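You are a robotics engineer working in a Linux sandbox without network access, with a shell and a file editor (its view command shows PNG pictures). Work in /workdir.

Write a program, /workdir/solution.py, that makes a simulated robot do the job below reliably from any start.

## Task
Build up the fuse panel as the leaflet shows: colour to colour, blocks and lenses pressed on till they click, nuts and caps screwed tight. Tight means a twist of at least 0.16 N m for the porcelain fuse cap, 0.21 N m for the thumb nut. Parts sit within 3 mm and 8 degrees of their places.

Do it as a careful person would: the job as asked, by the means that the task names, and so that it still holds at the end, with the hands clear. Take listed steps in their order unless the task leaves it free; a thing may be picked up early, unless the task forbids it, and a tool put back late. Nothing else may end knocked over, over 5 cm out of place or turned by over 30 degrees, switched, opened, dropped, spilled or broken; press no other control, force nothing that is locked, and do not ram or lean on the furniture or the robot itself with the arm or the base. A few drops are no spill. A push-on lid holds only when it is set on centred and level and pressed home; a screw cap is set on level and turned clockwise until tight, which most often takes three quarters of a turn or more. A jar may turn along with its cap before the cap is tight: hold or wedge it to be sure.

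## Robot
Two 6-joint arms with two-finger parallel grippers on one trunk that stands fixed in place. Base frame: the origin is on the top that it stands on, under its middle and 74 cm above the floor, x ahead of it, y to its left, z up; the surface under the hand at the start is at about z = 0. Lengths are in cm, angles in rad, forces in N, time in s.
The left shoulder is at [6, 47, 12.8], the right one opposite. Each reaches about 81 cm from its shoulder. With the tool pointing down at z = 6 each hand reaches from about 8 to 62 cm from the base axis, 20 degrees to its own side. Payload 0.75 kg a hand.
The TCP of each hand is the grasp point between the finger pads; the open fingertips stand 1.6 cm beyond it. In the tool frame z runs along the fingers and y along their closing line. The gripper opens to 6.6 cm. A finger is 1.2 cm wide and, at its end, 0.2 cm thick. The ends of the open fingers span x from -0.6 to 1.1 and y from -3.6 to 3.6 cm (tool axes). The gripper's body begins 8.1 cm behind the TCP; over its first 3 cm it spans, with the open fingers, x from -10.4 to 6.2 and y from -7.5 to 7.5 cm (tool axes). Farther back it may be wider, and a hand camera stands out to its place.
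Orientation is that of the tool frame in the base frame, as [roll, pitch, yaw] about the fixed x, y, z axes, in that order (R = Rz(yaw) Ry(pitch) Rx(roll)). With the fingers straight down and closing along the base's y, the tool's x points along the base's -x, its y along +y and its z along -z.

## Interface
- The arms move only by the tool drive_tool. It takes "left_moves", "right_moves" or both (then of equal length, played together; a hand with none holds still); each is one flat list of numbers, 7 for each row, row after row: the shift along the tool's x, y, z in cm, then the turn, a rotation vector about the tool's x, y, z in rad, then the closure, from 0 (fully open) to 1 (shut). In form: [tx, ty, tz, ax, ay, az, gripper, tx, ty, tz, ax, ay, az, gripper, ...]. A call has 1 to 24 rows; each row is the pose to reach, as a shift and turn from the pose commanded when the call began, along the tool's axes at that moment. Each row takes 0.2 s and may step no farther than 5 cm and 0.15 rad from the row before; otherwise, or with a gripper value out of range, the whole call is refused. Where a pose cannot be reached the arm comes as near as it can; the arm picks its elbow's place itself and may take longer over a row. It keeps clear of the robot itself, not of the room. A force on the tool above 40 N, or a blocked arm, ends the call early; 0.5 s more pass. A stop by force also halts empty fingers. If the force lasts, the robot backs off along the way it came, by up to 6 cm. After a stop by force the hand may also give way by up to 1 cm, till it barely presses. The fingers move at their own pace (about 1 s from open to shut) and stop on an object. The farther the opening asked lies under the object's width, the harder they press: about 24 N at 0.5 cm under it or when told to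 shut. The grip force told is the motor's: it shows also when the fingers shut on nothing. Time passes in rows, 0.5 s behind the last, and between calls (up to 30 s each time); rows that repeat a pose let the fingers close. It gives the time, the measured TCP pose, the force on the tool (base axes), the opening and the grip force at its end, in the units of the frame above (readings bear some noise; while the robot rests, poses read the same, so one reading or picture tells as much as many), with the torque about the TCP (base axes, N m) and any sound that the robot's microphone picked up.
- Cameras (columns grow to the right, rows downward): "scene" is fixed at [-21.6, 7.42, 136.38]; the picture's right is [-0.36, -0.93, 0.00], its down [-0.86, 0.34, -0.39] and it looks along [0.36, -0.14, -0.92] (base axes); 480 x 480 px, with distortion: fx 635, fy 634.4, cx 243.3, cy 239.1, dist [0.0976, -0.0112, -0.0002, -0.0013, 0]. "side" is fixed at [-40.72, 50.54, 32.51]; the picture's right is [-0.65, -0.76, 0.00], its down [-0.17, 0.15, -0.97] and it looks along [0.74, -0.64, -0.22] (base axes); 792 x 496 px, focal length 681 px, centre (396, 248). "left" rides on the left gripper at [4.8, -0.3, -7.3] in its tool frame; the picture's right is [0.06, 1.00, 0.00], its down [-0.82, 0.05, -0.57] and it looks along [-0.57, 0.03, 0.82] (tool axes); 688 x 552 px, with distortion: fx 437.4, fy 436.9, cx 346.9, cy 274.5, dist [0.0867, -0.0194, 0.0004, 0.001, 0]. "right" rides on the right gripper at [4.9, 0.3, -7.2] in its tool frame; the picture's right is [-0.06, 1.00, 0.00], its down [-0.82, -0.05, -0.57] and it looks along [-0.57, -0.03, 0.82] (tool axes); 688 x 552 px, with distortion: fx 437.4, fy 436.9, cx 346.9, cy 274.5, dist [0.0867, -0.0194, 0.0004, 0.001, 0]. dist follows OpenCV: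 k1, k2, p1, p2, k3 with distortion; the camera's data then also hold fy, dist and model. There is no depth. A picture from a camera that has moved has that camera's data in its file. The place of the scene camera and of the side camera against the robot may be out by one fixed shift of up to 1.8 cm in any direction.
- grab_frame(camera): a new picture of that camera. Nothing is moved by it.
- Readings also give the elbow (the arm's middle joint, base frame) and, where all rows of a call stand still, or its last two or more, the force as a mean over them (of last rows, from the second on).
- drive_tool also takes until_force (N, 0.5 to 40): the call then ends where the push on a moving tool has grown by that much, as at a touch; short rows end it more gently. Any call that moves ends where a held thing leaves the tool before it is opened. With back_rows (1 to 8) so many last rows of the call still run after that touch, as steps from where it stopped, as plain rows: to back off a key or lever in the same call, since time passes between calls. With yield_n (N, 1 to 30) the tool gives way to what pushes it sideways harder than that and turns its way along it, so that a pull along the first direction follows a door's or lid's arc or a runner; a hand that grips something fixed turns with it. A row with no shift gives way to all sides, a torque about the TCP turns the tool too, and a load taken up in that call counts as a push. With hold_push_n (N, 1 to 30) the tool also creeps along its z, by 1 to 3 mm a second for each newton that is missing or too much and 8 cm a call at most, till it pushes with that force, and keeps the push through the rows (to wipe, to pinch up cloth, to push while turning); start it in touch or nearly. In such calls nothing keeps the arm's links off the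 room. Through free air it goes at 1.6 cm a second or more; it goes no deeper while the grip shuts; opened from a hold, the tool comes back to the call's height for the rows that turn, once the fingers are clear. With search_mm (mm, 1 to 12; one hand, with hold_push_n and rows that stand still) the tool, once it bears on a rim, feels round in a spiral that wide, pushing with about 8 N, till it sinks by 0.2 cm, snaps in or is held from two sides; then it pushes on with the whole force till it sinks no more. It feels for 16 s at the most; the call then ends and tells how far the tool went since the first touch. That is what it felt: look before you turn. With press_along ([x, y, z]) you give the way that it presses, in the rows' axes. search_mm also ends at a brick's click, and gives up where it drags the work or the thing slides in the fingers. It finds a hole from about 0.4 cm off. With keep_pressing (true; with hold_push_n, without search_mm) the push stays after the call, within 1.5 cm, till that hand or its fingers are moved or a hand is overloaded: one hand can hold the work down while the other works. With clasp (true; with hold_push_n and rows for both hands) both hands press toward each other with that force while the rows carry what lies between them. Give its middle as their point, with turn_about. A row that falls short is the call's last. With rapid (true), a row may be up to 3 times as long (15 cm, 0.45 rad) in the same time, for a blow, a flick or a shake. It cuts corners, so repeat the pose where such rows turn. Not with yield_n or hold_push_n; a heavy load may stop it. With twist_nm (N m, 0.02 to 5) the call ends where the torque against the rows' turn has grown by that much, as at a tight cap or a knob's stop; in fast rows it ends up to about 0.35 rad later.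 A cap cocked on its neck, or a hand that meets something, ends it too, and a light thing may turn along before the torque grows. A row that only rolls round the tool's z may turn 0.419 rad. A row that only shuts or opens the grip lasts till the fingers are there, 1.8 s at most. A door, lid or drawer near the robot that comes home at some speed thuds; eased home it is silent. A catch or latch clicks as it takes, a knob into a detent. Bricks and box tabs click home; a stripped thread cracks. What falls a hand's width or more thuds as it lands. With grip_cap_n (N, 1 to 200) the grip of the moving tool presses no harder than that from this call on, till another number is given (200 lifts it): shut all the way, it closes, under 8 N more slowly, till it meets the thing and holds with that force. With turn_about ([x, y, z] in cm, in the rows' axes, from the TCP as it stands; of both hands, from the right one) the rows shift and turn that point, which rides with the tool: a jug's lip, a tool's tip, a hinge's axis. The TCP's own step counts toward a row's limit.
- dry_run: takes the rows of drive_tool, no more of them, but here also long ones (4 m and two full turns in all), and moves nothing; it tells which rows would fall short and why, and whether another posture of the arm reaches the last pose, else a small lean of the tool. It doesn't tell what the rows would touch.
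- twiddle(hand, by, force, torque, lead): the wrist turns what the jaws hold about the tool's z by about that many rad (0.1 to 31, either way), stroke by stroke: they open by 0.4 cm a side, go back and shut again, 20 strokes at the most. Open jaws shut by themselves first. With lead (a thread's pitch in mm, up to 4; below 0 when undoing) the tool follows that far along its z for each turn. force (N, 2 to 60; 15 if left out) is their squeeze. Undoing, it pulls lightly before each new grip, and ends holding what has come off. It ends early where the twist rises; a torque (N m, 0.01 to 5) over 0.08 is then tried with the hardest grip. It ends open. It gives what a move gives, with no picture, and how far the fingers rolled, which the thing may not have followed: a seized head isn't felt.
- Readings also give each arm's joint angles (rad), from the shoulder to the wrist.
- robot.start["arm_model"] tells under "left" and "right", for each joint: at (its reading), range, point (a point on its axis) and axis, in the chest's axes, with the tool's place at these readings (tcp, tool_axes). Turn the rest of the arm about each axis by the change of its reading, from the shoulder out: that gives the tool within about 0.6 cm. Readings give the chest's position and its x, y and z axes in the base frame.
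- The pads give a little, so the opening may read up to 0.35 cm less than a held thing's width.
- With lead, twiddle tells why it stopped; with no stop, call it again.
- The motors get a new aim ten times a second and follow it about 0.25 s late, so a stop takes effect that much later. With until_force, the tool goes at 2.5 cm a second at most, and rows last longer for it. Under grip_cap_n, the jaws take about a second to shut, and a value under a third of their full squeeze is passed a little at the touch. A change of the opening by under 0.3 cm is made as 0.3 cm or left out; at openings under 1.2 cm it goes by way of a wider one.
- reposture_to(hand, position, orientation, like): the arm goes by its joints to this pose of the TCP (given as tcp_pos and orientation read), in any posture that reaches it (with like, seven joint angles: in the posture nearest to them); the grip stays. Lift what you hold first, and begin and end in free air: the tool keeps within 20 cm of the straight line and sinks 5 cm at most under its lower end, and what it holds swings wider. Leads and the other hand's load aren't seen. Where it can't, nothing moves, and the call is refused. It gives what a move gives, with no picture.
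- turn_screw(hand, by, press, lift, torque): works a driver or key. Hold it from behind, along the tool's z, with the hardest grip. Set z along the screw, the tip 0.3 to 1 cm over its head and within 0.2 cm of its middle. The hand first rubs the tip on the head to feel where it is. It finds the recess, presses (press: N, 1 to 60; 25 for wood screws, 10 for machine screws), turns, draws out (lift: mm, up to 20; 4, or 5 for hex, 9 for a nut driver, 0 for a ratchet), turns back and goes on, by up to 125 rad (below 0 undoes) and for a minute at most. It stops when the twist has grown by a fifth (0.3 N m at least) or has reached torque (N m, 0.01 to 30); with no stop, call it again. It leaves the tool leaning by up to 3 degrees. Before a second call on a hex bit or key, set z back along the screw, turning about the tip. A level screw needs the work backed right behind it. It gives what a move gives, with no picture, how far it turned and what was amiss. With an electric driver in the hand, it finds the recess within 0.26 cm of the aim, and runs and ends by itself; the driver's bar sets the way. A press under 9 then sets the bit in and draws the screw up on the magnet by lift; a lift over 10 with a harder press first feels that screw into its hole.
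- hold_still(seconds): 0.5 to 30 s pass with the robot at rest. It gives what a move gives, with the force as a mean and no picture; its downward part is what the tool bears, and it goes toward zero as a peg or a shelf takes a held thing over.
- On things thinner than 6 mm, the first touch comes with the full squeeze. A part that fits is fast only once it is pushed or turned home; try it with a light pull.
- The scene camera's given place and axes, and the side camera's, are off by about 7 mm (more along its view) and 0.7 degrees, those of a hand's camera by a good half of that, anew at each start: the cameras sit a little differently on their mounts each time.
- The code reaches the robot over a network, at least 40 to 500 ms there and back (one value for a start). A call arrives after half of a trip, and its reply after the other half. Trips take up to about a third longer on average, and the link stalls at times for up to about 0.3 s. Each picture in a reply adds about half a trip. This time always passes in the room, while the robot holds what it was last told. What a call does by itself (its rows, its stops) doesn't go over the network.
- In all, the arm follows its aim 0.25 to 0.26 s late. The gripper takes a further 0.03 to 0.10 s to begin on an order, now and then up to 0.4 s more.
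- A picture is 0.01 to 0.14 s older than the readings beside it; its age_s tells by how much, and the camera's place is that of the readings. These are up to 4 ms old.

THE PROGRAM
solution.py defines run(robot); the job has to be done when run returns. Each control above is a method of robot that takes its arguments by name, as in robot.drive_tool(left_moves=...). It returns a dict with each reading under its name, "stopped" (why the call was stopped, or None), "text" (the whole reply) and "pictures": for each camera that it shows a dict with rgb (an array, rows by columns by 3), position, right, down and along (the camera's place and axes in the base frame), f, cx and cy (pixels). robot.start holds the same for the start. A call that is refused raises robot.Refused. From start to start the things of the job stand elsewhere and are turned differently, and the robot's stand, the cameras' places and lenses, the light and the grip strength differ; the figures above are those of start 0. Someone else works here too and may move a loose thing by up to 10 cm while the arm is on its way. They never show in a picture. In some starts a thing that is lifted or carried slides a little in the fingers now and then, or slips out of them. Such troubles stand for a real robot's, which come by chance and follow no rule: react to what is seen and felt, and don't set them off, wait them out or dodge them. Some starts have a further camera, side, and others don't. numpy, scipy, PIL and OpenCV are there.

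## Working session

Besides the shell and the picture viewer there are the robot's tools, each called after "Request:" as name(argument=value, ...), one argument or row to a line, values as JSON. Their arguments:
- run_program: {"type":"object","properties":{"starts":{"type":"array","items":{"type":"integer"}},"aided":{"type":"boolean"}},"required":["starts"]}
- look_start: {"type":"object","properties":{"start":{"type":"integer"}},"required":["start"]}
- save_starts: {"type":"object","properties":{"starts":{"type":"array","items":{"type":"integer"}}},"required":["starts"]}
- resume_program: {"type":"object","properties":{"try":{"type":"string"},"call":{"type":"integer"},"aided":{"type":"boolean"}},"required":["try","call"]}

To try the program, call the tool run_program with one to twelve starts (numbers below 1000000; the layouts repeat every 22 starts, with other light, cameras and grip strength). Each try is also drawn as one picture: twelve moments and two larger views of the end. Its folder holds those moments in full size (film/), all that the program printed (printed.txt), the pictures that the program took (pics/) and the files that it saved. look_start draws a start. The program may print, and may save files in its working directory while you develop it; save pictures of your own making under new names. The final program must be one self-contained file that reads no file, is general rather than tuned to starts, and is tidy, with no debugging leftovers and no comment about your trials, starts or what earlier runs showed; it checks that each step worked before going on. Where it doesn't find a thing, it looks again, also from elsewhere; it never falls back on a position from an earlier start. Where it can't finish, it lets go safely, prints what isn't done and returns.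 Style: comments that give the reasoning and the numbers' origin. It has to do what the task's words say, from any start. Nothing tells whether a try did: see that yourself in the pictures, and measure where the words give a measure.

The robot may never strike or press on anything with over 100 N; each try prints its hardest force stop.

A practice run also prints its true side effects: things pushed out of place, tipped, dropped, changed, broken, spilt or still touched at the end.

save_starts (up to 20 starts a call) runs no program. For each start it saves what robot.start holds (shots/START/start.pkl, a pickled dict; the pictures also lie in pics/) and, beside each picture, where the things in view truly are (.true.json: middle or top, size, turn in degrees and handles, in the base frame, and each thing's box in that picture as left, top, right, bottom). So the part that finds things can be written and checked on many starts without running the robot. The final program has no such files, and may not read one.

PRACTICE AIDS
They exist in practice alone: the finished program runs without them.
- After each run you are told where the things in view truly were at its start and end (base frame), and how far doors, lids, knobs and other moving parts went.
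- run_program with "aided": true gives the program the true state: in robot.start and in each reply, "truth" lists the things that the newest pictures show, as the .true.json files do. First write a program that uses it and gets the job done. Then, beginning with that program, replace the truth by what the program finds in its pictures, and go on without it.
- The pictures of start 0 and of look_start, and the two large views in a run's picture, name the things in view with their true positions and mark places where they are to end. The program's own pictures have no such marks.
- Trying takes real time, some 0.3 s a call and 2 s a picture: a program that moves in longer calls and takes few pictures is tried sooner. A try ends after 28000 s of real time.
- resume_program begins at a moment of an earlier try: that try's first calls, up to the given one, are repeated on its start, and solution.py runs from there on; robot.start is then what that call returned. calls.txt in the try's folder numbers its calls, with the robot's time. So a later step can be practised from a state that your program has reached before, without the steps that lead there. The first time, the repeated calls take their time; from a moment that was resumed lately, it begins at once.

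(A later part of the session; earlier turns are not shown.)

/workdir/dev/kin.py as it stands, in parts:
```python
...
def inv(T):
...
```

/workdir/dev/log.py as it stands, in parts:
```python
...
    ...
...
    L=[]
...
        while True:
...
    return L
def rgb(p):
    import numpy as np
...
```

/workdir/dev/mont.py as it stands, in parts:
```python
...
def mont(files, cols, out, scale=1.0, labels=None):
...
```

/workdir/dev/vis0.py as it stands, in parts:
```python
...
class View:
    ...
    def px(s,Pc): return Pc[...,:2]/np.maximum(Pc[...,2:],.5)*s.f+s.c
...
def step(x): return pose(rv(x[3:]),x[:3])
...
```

```bash
cd /workdir/dev; cat > a5.py <<'E'
from vis0 import *; from log import *; from mont import *
ims=[]
for st in range(4):
    L=load(f'../runs/004_start{st}');P=[]
    for e in L[1:]:
        if e['name']=='drive_tool': r=e['r']
        if 'right' in e['r']['pictures']: c=e['r']['pictures']['right'];P.append((c,r))
    print([(p[1]['right_width'],p[1]['right_finger_force']) for p in P[-9:]])
    for i in (-1,-7):
        v=View(P[i][0],rgb(P[i][0]));im=(255*(v.rgb[:,:,::-1]/255.)**.55).astype(np.uint8)
        im=cv2.resize(im[130:330,130:560],None,fx=2.2,fy=2.2,interpolation=cv2.INTER_CUBIC)
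        ims.append(im)
mont(ims,2,'../v/m1.png')
E
python3 a5.py
```

```text
[(5.28, 0.1), (3.99, 0.0), (2.59, 0.1), (1.99, 0.1), (1.29, 0.0), (0.59, 0.1), (0.0, 18.0), (3.29, 0.0), (6.61, 0.0)]
[(5.3, 0.0), (4.0, 0.1), (2.6, 0.1), (2.0, 0.1), (1.3, 0.0), (0.6, 0.0), (0.0, 26.2), (3.3, 0.0), (6.6, 0.1)]
[(5.3, 0.1), (4.0, 0.0), (2.6, 0.1), (2.0, 0.1), (1.3, 0.0), (0.6, 0.0), (0.0, 26.1), (3.3, 0.1), (6.6, 0.0)]
[(5.3, 0.1), (4.01, 0.0), (2.59, 0.0), (1.99, 0.1), (1.3, 0.0), (0.6, 0.1), (0.0, 24.2), (3.31, 0.0), (6.6, 0.0)]
```

View /workdir/v/m1.png

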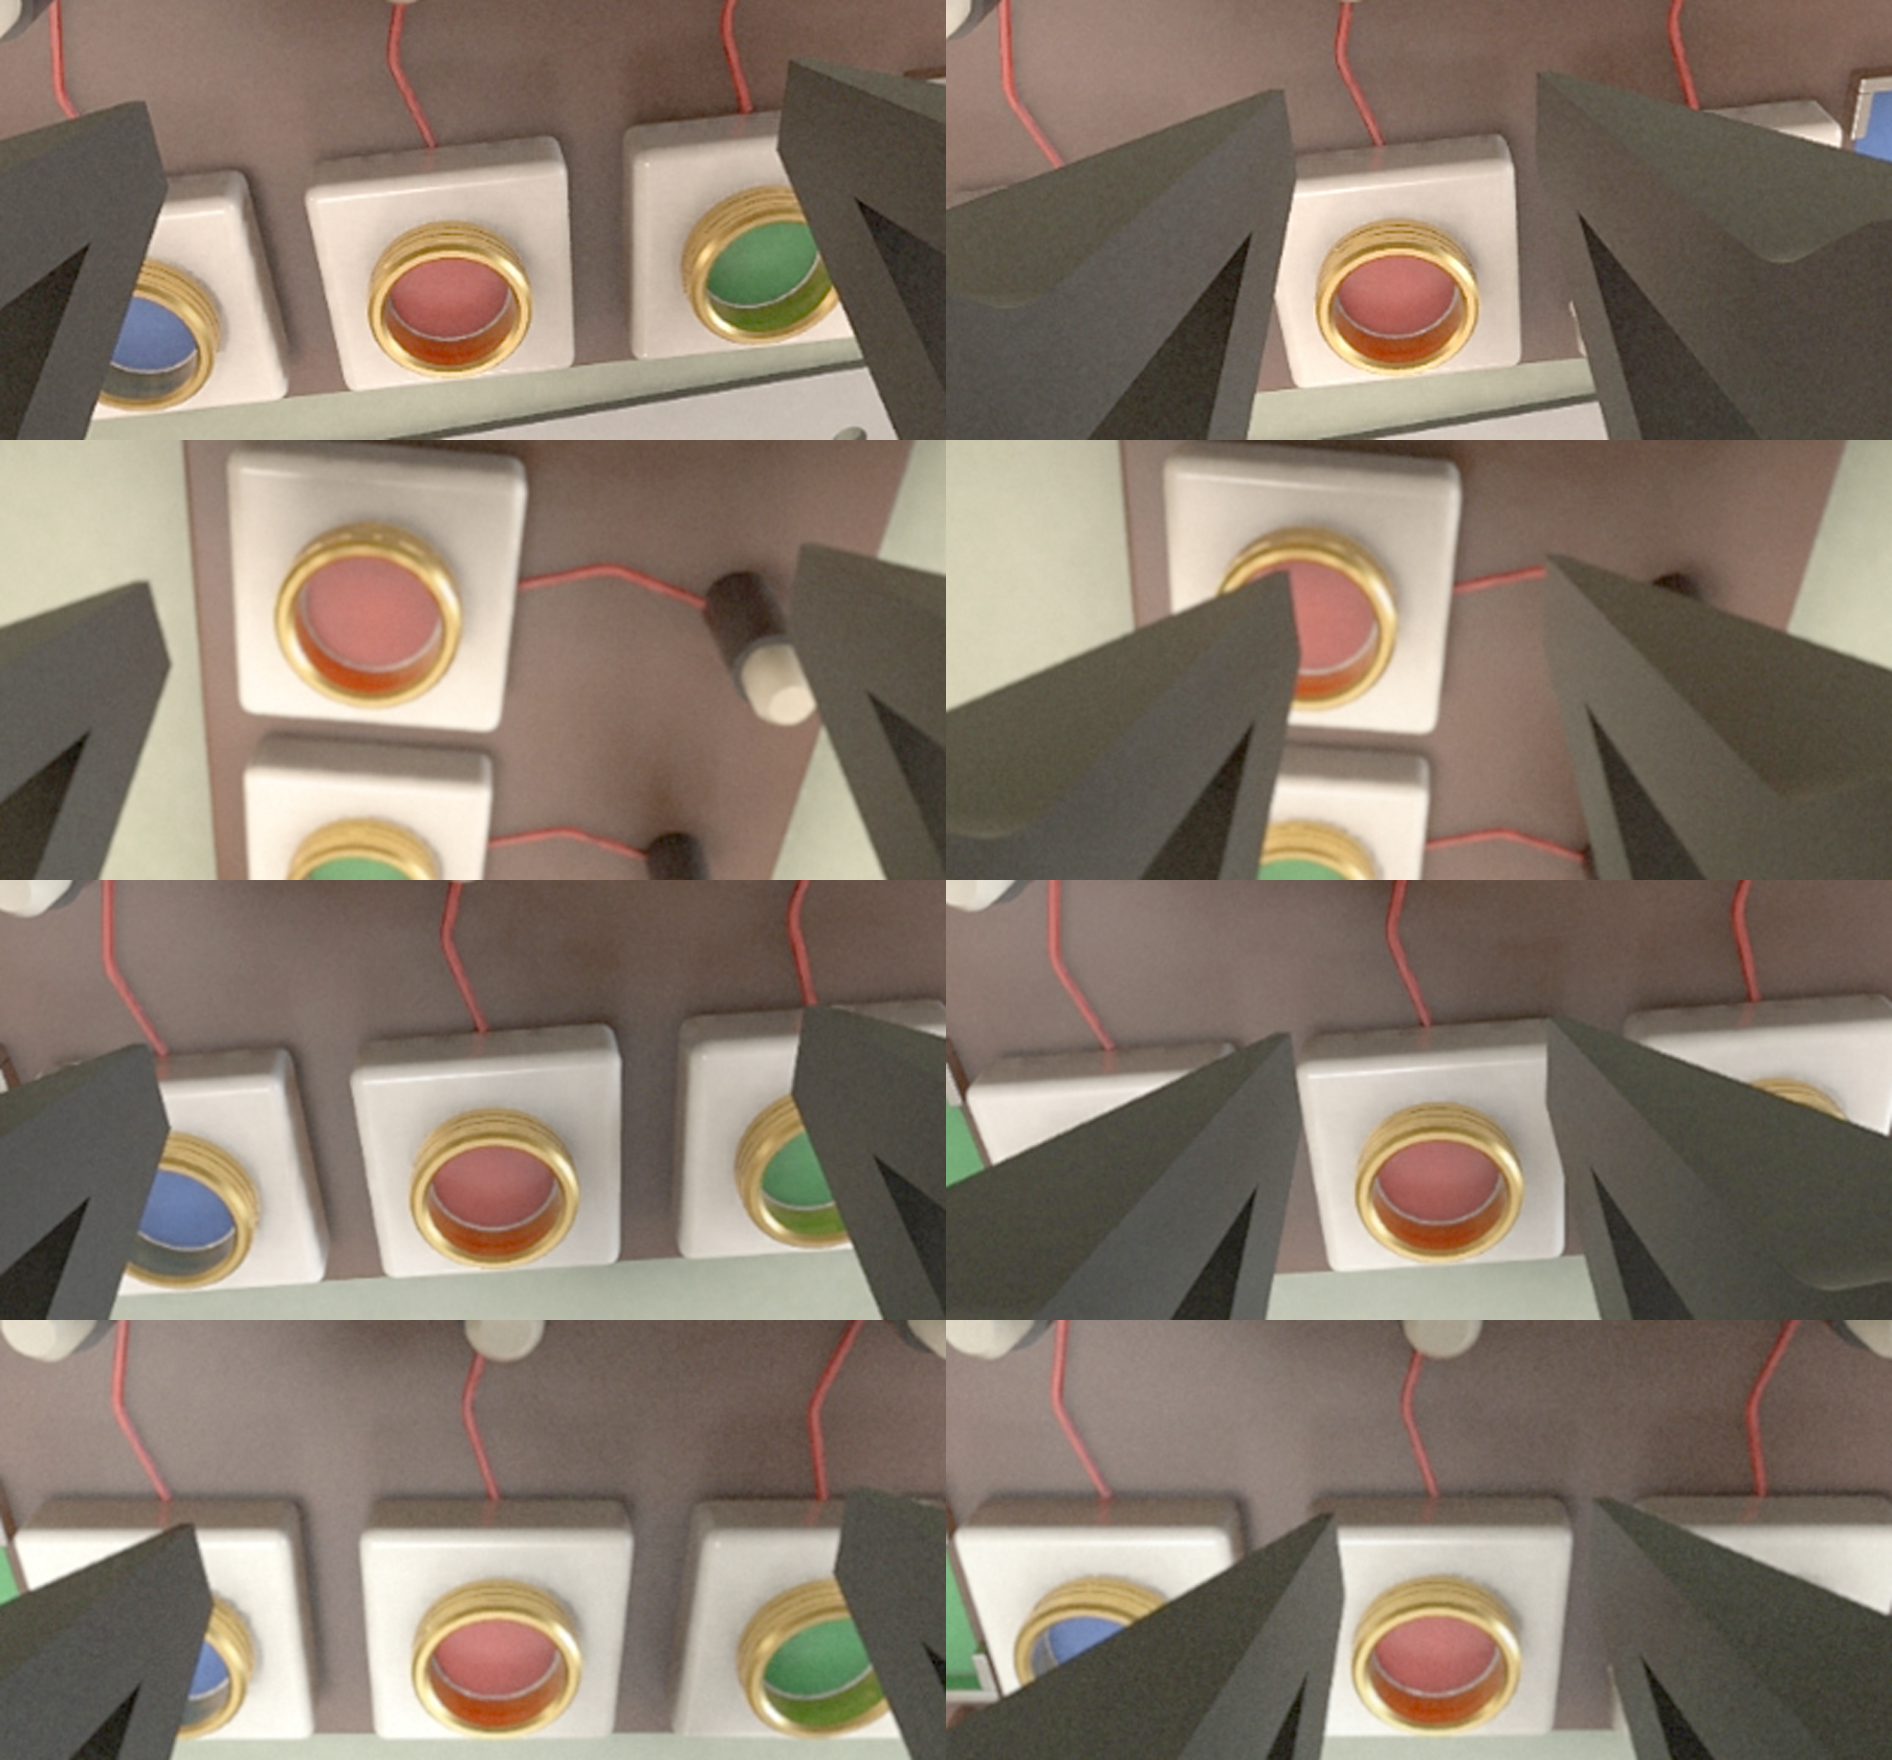

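```bash
cd /workdir/dev; cat > a6.py <<'E'
from vis0 import *; from log import *; from mont import *
import pickle
from scipy.optimize import least_squares
np.set_printoptions(precision=2,suppress=True,linewidth=190)
# camera mounts as fitted before ('gb' mode)
MO={0:([.05,.83,-.43],[-.3,.1,.87]),1:([.15,.1,-.54],[-.37,-.14,-.26]),2:([.01,-.02,-.21],[-.21,.57,.1]),3:([-.51,-.48,-.35],[-.31,-.18,.27])}
O=pickle.load(open('obs.pkl','rb'));D={}
for st in range(4):
    L=load(f'../runs/004_start{st}');P=[]
    for e in L[1:]:
        if e['name']=='drive_tool': r=e['r']
        if 'right' in e['r']['pictures']: c=e['r']['pictures']['right'];P.append((c,r))
    o=[o for o in O[st]['obs'] if o['q'] and o['q']>.7 and o['n']>150][0]
    X=inv(tcp(o['r'],'right'))@o['T']@step(np.r_[MO[st][0],np.radians(MO[st][1])])
    V=[View(p[0],rgb(p[0])) for p in P[-9:]]
    for v,p in zip(V,P[-9:]): v.w=p[1]['right_width']
    D[st]=(X,V);print(X[:3,3])
pickle.dump(D,open('fing.pkl','wb'))
ims=[]
for st,i in((0,8),(0,2),(0,6),(3,8),(3,2),(3,6)):
    v=D[st][1][i];im=(255*(v.rgb[:,:,::-1]/255.)**.45).astype(np.uint8).copy()
    for k in range(0,700,50):
        for j in range(0,552,50): cv2.circle(im,(k,j),1,(0,0,255),-1)
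        cv2.putText(im,str(k),(k,12),0,.35,(0,255,255));cv2.putText(im,str(k),(0,k),0,.35,(0,255,255))
    ims.append(im)
mont(ims,3,'../v/m1.png',scale=.96)
E
python3 a6.py
```

```text
[ 4.57  0.35 -7.93]
[ 4.89  0.34 -7.73]
[ 5.01  0.21 -7.44]
[ 5.43 -0.11 -7.23]
```

View /workdir/v/m1.png

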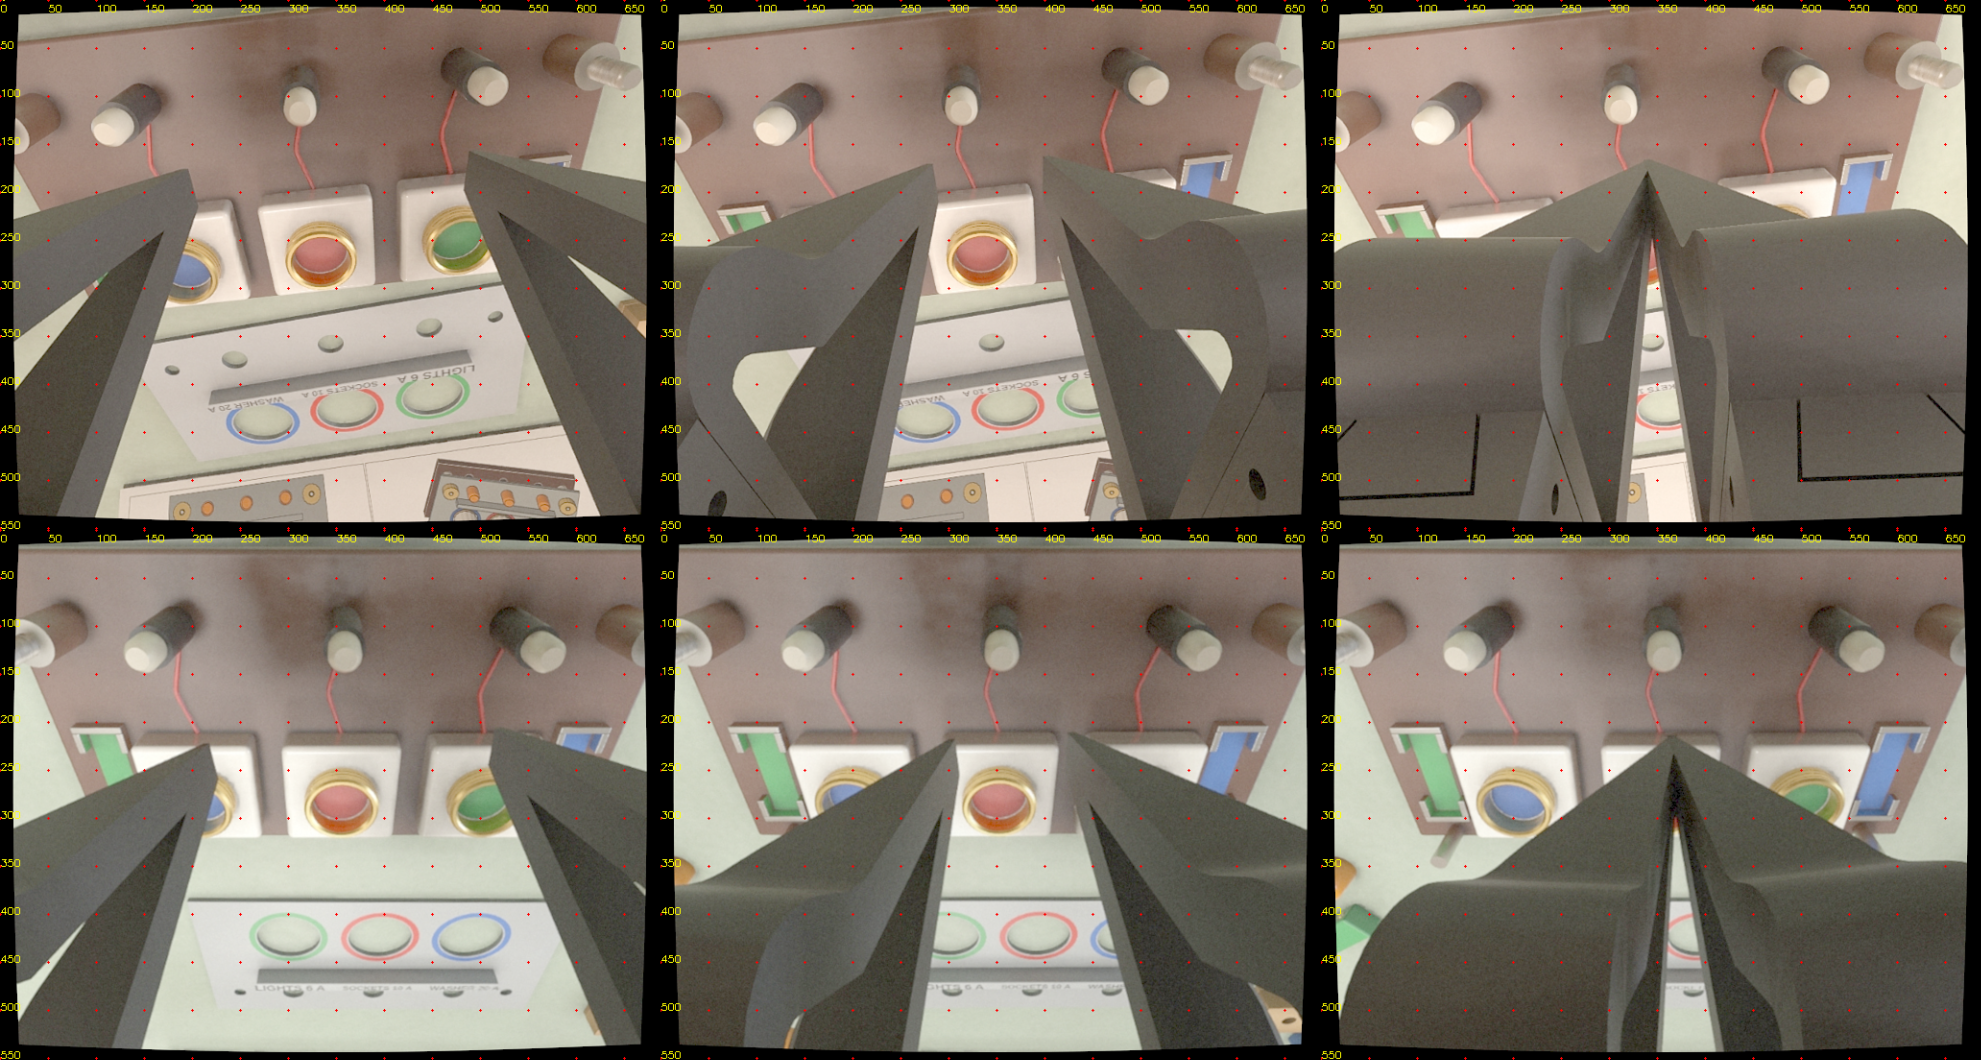

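```bash
cd /workdir/dev; cat > a7.py <<'E'
from vis0 import *; from log import *; from mont import *
import pickle
from scipy.optimize import least_squares
np.set_printoptions(precision=3,suppress=True,linewidth=190)
D=pickle.load(open('fing.pkl','rb'))
# edges: A2->Dd (outer front), A->B (tip), B->C (inner back)
def edges(x,w,s):
    A=[x[0],x[1],1.6];B=[x[2],x[1],x[3]];C=[x[4],x[5],-4];A2=[x[6],x[7],1.6];Dd=[x[8],x[9],-2]
    E=[]
    for a,b,t,sg in((A2,Dd,np.linspace(.03,.8,25),1),(A,B,np.linspace(.2,.8,6),-1),(B,C,np.linspace(.04,.95,25),-1)):
        a,b=np.array(a),np.array(b);P=a+t[:,None]*(b-a);Q=P+.01*(b-a)
        E.append(((P+[0,w/2,0])*[1,s,1],(Q+[0,w/2,0])*[1,s,1],np.full(len(t),sg*s)))
    return [np.concatenate(e) for e in zip(*E)]
x=np.r_[.6,0,-.6,1.6,-1.3,.2,.6,.2,1.6,1.5,np.zeros(24)]
def proj(x,st,v,s):
    M=inv(D[st][0]@step(x[10+6*st:16+6*st]));P,Q,sg=edges(x,v.w,s)
    a=v.px(P@M[:3,:3].T+M[:3,3]);b=v.px(Q@M[:3,:3].T+M[:3,3]);d=b-a;d/=np.linalg.norm(d,axis=1)[:,None]
    return a,np.c_[d[:,1],-d[:,0]]*sg[:,None]
for R in(30,20,10,5,3,3):
    obs=[]
    for st in D:
        for v in D[st][1]:
            if v.w<1.5: continue
            g=np.log(v.img.sum(2)+20)
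            for s in(-1,1):
                a,n=proj(x,st,v,s);t=np.arange(-R-1,R+2.)
                G=(a[:,None]+t[None,:,None]*n[:,None]).astype(np.float32);p=cv2.remap(v.img,G[...,0],G[...,1],cv2.INTER_LINEAR).sum(2)
                d=p[:,2:]-p[:,:-2];k=np.clip((d/(p[:,:-2]+30)).argmax(1),1,2*R-1);i=np.arange(len(k))
                k=np.clip(k+(d[i,np.minimum(k+1,2*R)]>d[i,k]),1,2*R-1)
                off=k-R+np.clip((d[i,k-1]-d[i,k+1])/(2*np.minimum(d[i,k-1]-2*d[i,k]+d[i,k+1],-1e-3)),-.5,.5)
                ok=(d[i,k]>30)&(a>25).all(1)&(a<[660,525]).all(1)
                obs.append((st,v,s,ok,a+off[:,None]*n))
    def res(x):
        o=[]
        for st,v,s,ok,t in obs:
            a,n=proj(x,st,v,s);o.append(((t-a)*n).sum(1)[ok])
        pr=[]
        for st in D:
            y=x[10+6*st:16+6*st];Rm=D[st][0][:3,:3];pr+=[(Rm@y[:3])/[.005,.03,1],(Rm@y[3:])/[.0003,.0003,.01]]
        return np.concatenate(o+pr+[[(x[6]-x[0])/.01]])
    x=least_squares(res,x,loss='cauchy',f_scale=R/8).x;r=res(x);print(R,len(r),np.median(abs(r)),x[:10])
for st in D:
    y=x[10+6*st:16+6*st];Rm=D[st][0][:3,:3];print(Rm@y[:3],np.degrees(Rm@y[3:]),(D[st][0]@step(y))[:3,3])
ims=[]
bar=lambda w,s:(np.array([[x_,y_,z_] for x_,z_ in((3.0,-4.3),(3.3,-5.2),(0,-5)) for y_ in(.9,6)])+[0,w/2,0])*[1,s,1]
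for st,i in((0,8),(0,2),(0,4),(3,8),(3,2),(3,4)):
    v=D[st][1][i];im=(255*(v.rgb[:,:,::-1]/255.)**.45).astype(np.uint8).copy()
    M=inv(D[st][0]@step(x[10+6*st:16+6*st]))
    for s in(-1,1):
        for p in proj(x,st,v,s)[0]: cv2.circle(im,tuple(np.round(p).astype(int)),1,(0,0,255),-1)
        for p in v.px(bar(v.w,s)@M[:3,:3].T+M[:3,3]): cv2.circle(im,tuple(np.round(p).astype(int)),3,(0,255,0),-1)
    ims.append(im)
mont(ims,3,'../v/m1.png',scale=.96)
# the bar's upper outline is parallel to y: intersect its sight planes from two mounts
A=[];b=[]
for st in D:
    v=D[st][1][6];X=D[st][0]@step(x[10+6*st:16+6*st]);g=v.rgb.astype(int).sum(2);u=170
    col=g[:,u];k=max(j for j in range(100,500) if col[j]>170 and j<450);d=X[:3,:3]@np.r_[(np.array([u,k])-v.c)/v.f,1]
    print(st,k,X[:3,3],d[0]/d[2]);A.append([1,-d[0]/d[2]]);b.append(X[0,3]-d[0]/d[2]*X[2,3])
print(np.linalg.lstsq(np.array(A),np.array(b),rcond=None)[0])
E
python3 a7.py
```

```text
30 2474 0.2958253382219764 [ 0.812 -0.006 -0.131  1.358 -2.141  0.571  0.812  0.123  1.563  1.67 ]
20 2420 0.2250237565407157 [ 0.846 -0.002 -0.136  1.599 -2.15   0.567  0.846  0.182  1.588  1.754]
10 2352 0.16169637168232762 [ 0.863 -0.006 -0.131  1.591 -2.148  0.565  0.863  0.16   1.586  1.777]
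5 2305 0.1428932401472573 [ 0.869 -0.006 -0.131  1.589 -2.149  0.565  0.869  0.145  1.585  1.78 ]
3 2291 0.1374356198485375 [ 0.873 -0.006 -0.13   1.587 -2.148  0.565  0.873  0.134  1.585  1.781]
3 2286 0.13693143262381685 [ 0.873 -0.006 -0.13   1.586 -2.148  0.565  0.873  0.132  1.585  1.782]
[ 0.008 -0.028  0.107] [ 0.176  0.001 -0.478] [ 4.574  0.319 -7.824]
[-0.018  0.04   0.27 ] [ 0.171 -0.     0.134] [ 4.876  0.381 -7.459]
[-0.001  0.062  0.153] [ 0.171 -0.002  0.319] [ 5.014  0.277 -7.288]
[0.    0.007 0.171] [ 0.136  0.001 -0.234] [ 5.43  -0.103 -7.055]
0 248 [ 4.574  0.319 -7.824] -0.5920885045787817
1 277 [ 4.876  0.381 -7.459] -0.6905633327690308
2 324 [ 5.014  0.277 -7.288] -0.8579723762349813
3 359 [ 5.43  -0.103 -7.055] -1.0172218527162802
[ 2.498 -4.216]
```

View /workdir/v/m1.png

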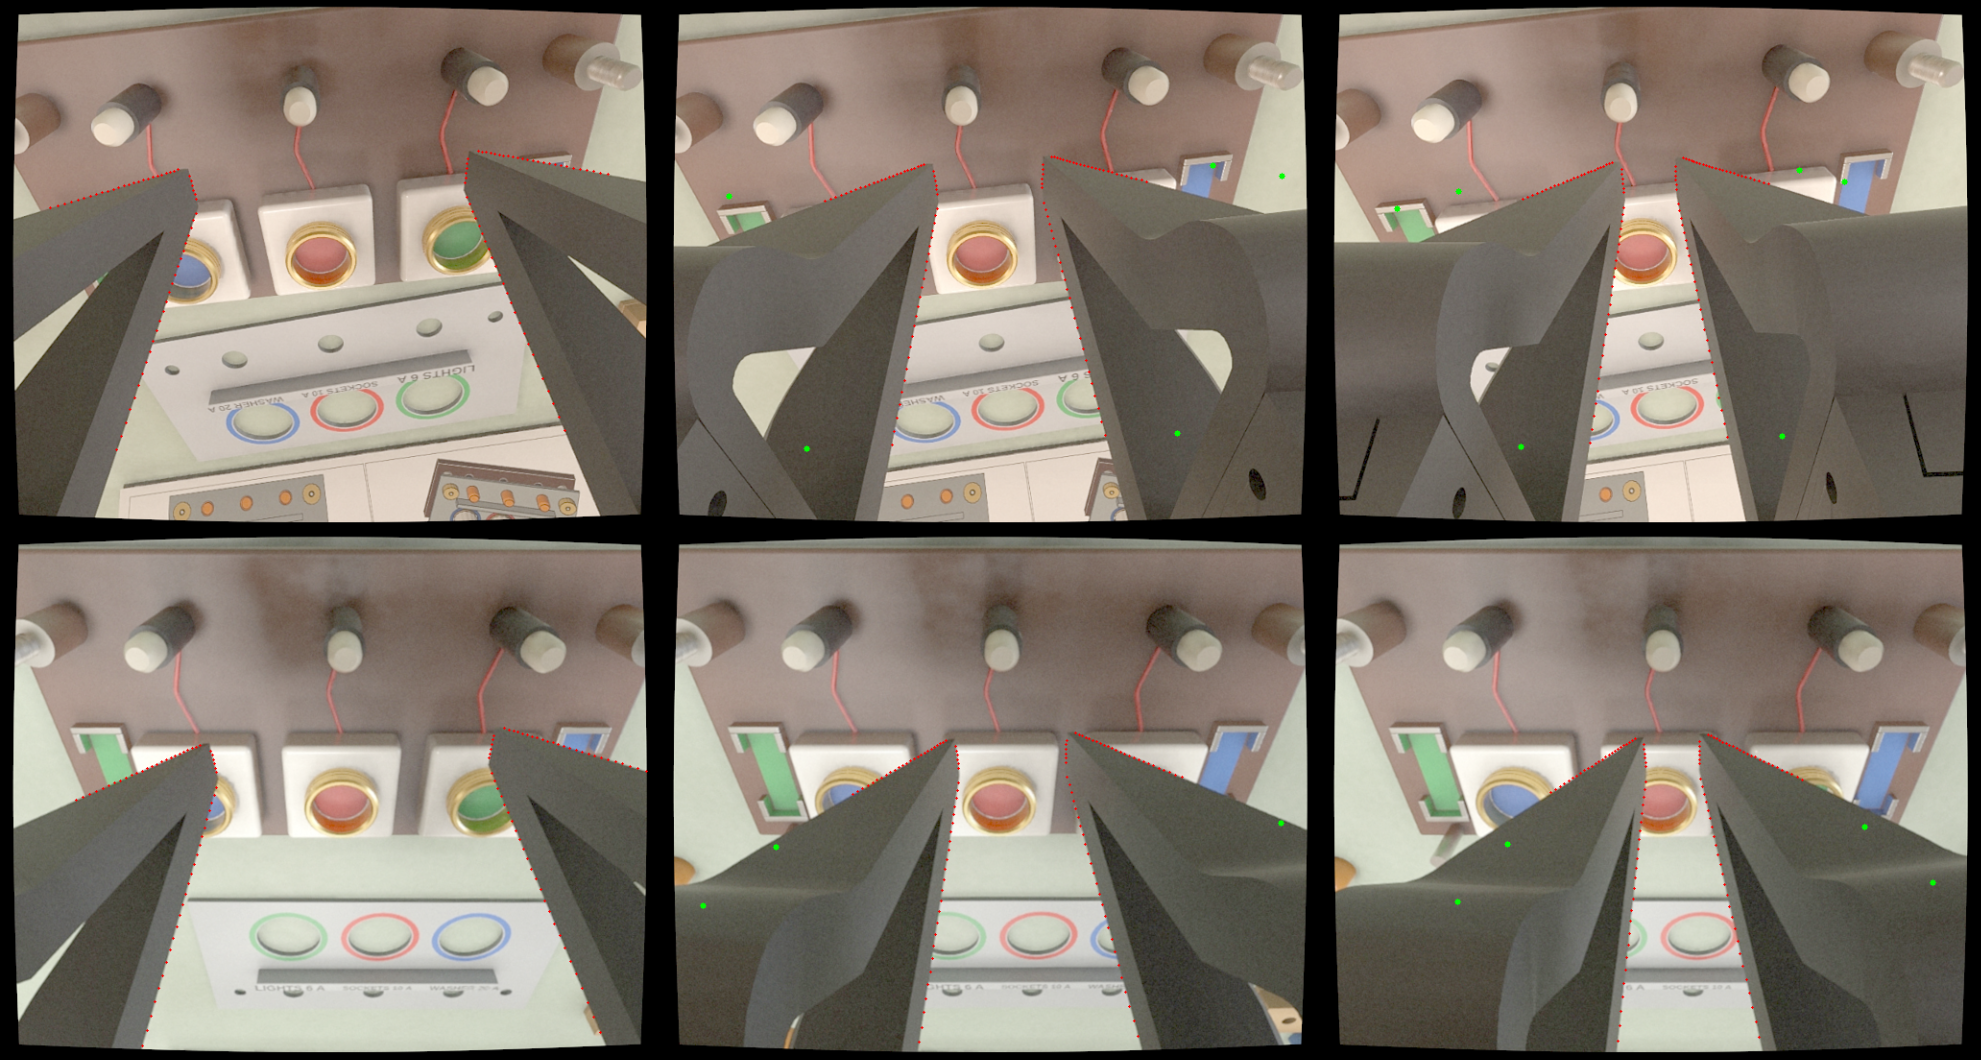

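```bash
cd /workdir; ls; ls dev runs; cat dev/kin.py; cat dev/log.py; cat dev/mont.py
```

```text
dev
pics
runs
shots
solution.py
start0
v
dev:
a1.py
a2.py
a3.py
a4.py
a5.py
a6.py
a7.py
ba.py
ba2.py
exp1.py
fing.pkl
g.pkl
g2.pkl
geo.py
kin.py
log.py
mont.py
obs.pkl
vis0.py

runs:
003_start0
004_start0
004_start1
004_start2
004_start3
import numpy as np, cv2
def rv(v): return cv2.Rodrigues(np.asarray(v,float).reshape(3,1))[0]
def vr(R):
    from scipy.spatial.transform import Rotation
    return Rotation.from_matrix(R).as_rotvec()
def Rx(a): c,s=np.cos(a),np.sin(a); return np.array([[1,0,0],[0,c,-s],[0,s,c]])
def Ry(a): c,s=np.cos(a),np.sin(a); return np.array([[c,0,s],[0,1,0],[-s,0,c]])
def Rz(a): c,s=np.cos(a),np.sin(a); return np.array([[c,-s,0],[s,c,0],[0,0,1]])
def pose(R=None,p=(0,0,0)):
    T=np.eye(4); T[:3,3]=p
    if R is not None: T[:3,:3]=R
    return T
def inv(T):
    return pose(T[:3,:3].T,-T[:3,:3].T@T[:3,3])
def rpy(o): return Rz(o[2])@Ry(o[1])@Rx(o[0])
DOWN=np.diag([-1.,1,-1])
LO=np.array([-3.054,-1.815,0.035,-3.054,-1.832,-3.054]);HI=np.array([3.054,1.2217,3.106,3.054,2.199,3.054])
class Kin:
    def __init__(s,h):
        s.sg=np.array([-1,1,1,-1,1,-1.]) if h=='left' else np.ones(6)
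        s.S=np.array([6,47 if h=='left' else -47,12.8])
    def frames(s,q):
        R0=Rz(q[0]);R1=R0@Ry(q[1]);E=s.S+R1@[5.955,0,30];R2=R1@Ry(q[2]);W=E+R2[:,2]*30
        R3=R2@Rz(q[3]);R4=R3@Ry(q[4]);R5=R4@Rz(q[5])
        return [s.S,s.S,E,W,W,W],[np.array([0,0,1.]),R0[:,1],R0[:,1],R2[:,2],R3[:,1],R4[:,2]],pose(R5,W+R5[:,2]*19.975)
    def fk(s,q): return s.frames(q)[2]
    def ik(s,T):
        W=T[:3,3]-19.975*T[:3,2]-s.S
        q0=np.arctan2(W[1],W[0]);r=np.hypot(W[0],W[1]);D=np.hypot(r,W[2]);L=np.hypot(5.955,30);b=np.arctan2(5.955,30)
        c=(D*D-L*L-900)/(60*L)
        if abs(c)>1: return None
        e=np.arccos(c);q2=e+b
        q1=np.arctan2(r,W[2])-np.arctan2(30*np.sin(e),L+30*np.cos(e))-b
        M=(Rz(q0)@Ry(q1+q2)).T@T[:3,:3]
        q=np.array([q0,q1,q2,np.arctan2(M[1,2],M[0,2]),np.arccos(np.clip(M[2,2],-1,1)),np.arctan2(M[2,1],-M[2,0])])
        return q
    def read(s,r,h): return np.array(r[h+'_joint angles'])[[0,1,3,4,5,6]]*s.sg
def tcp(r,h): return pose(rpy(r[h+'_orientation']),r[h+'_tcp_pos'])
def campose(c): return pose(np.array([c['right'],c['down'],c['along']]).T,c['position'])
import pickle,time,cv2
class Logged:
    def __init__(s,robot):
        s.r=robot;s.Refused=robot.Refused;s.start=robot.start;s.n=0;s.f=open('log.pkl','wb');s.t0=time.time()
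        s.dump('start',{},robot.start)
    def dump(s,name,kw,r):
        d={k:v for k,v in r.items() if k!='pictures'};d['pictures']={}
        for c,p in r.get('pictures',{}).items():
            d['pictures'][c]={k:v for k,v in p.items() if k!='rgb'}
            d['pictures'][c]['jpg']=cv2.imencode('.jpg',p['rgb'][:,:,::-1],[cv2.IMWRITE_JPEG_QUALITY,98,cv2.IMWRITE_JPEG_SAMPLING_FACTOR,cv2.IMWRITE_JPEG_SAMPLING_FACTOR_444])[1].tobytes()
        pickle.dump(dict(n=s.n,name=name,kw=kw,r=d,t=time.time()-s.t0),s.f);s.f.flush()
    def note(s,**kw): pickle.dump(dict(n=s.n,name='note',kw=kw,r={'pictures':{}},t=time.time()-s.t0),s.f);s.f.flush()
    def __getattr__(s,name):
        def call(**kw):
            r=getattr(s.r,name)(**kw);s.n+=1;s.dump(name,kw,r);return r
        return call
def load(d):
    L=[]
    with open(d+'/log.pkl','rb') as f:
        while True:
            try: L.append(pickle.load(f))
            except Exception: break
    return L
def rgb(p):
    import numpy as np
    return cv2.imdecode(np.frombuffer(p['jpg'],np.uint8),1)[:,:,::-1].copy()
import cv2, numpy as np, sys
def mont(files, cols, out, scale=1.0, labels=None):
    ims=[cv2.imread(f) if isinstance(f,str) else f for f in files]
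    h=max(i.shape[0] for i in ims); w=max(i.shape[1] for i in ims)
    rows=(len(ims)+cols-1)//cols
    M=np.zeros((rows*h,cols*w,3),np.uint8)
    for k,i in enumerate(ims):
        i=i.copy()
        if labels: cv2.putText(i,str(labels[k]),(4,18),0,0.6,(0,255,255),2)
        M[k//cols*h:k//cols*h+i.shape[0],k%cols*w:k%cols*w+i.shape[1]]=i
    if scale!=1: M=cv2.resize(M,None,fx=scale,fy=scale,interpolation=cv2.INTER_AREA if scale<1 else cv2.INTER_CUBIC)
    cv2.imwrite(out,M)
```

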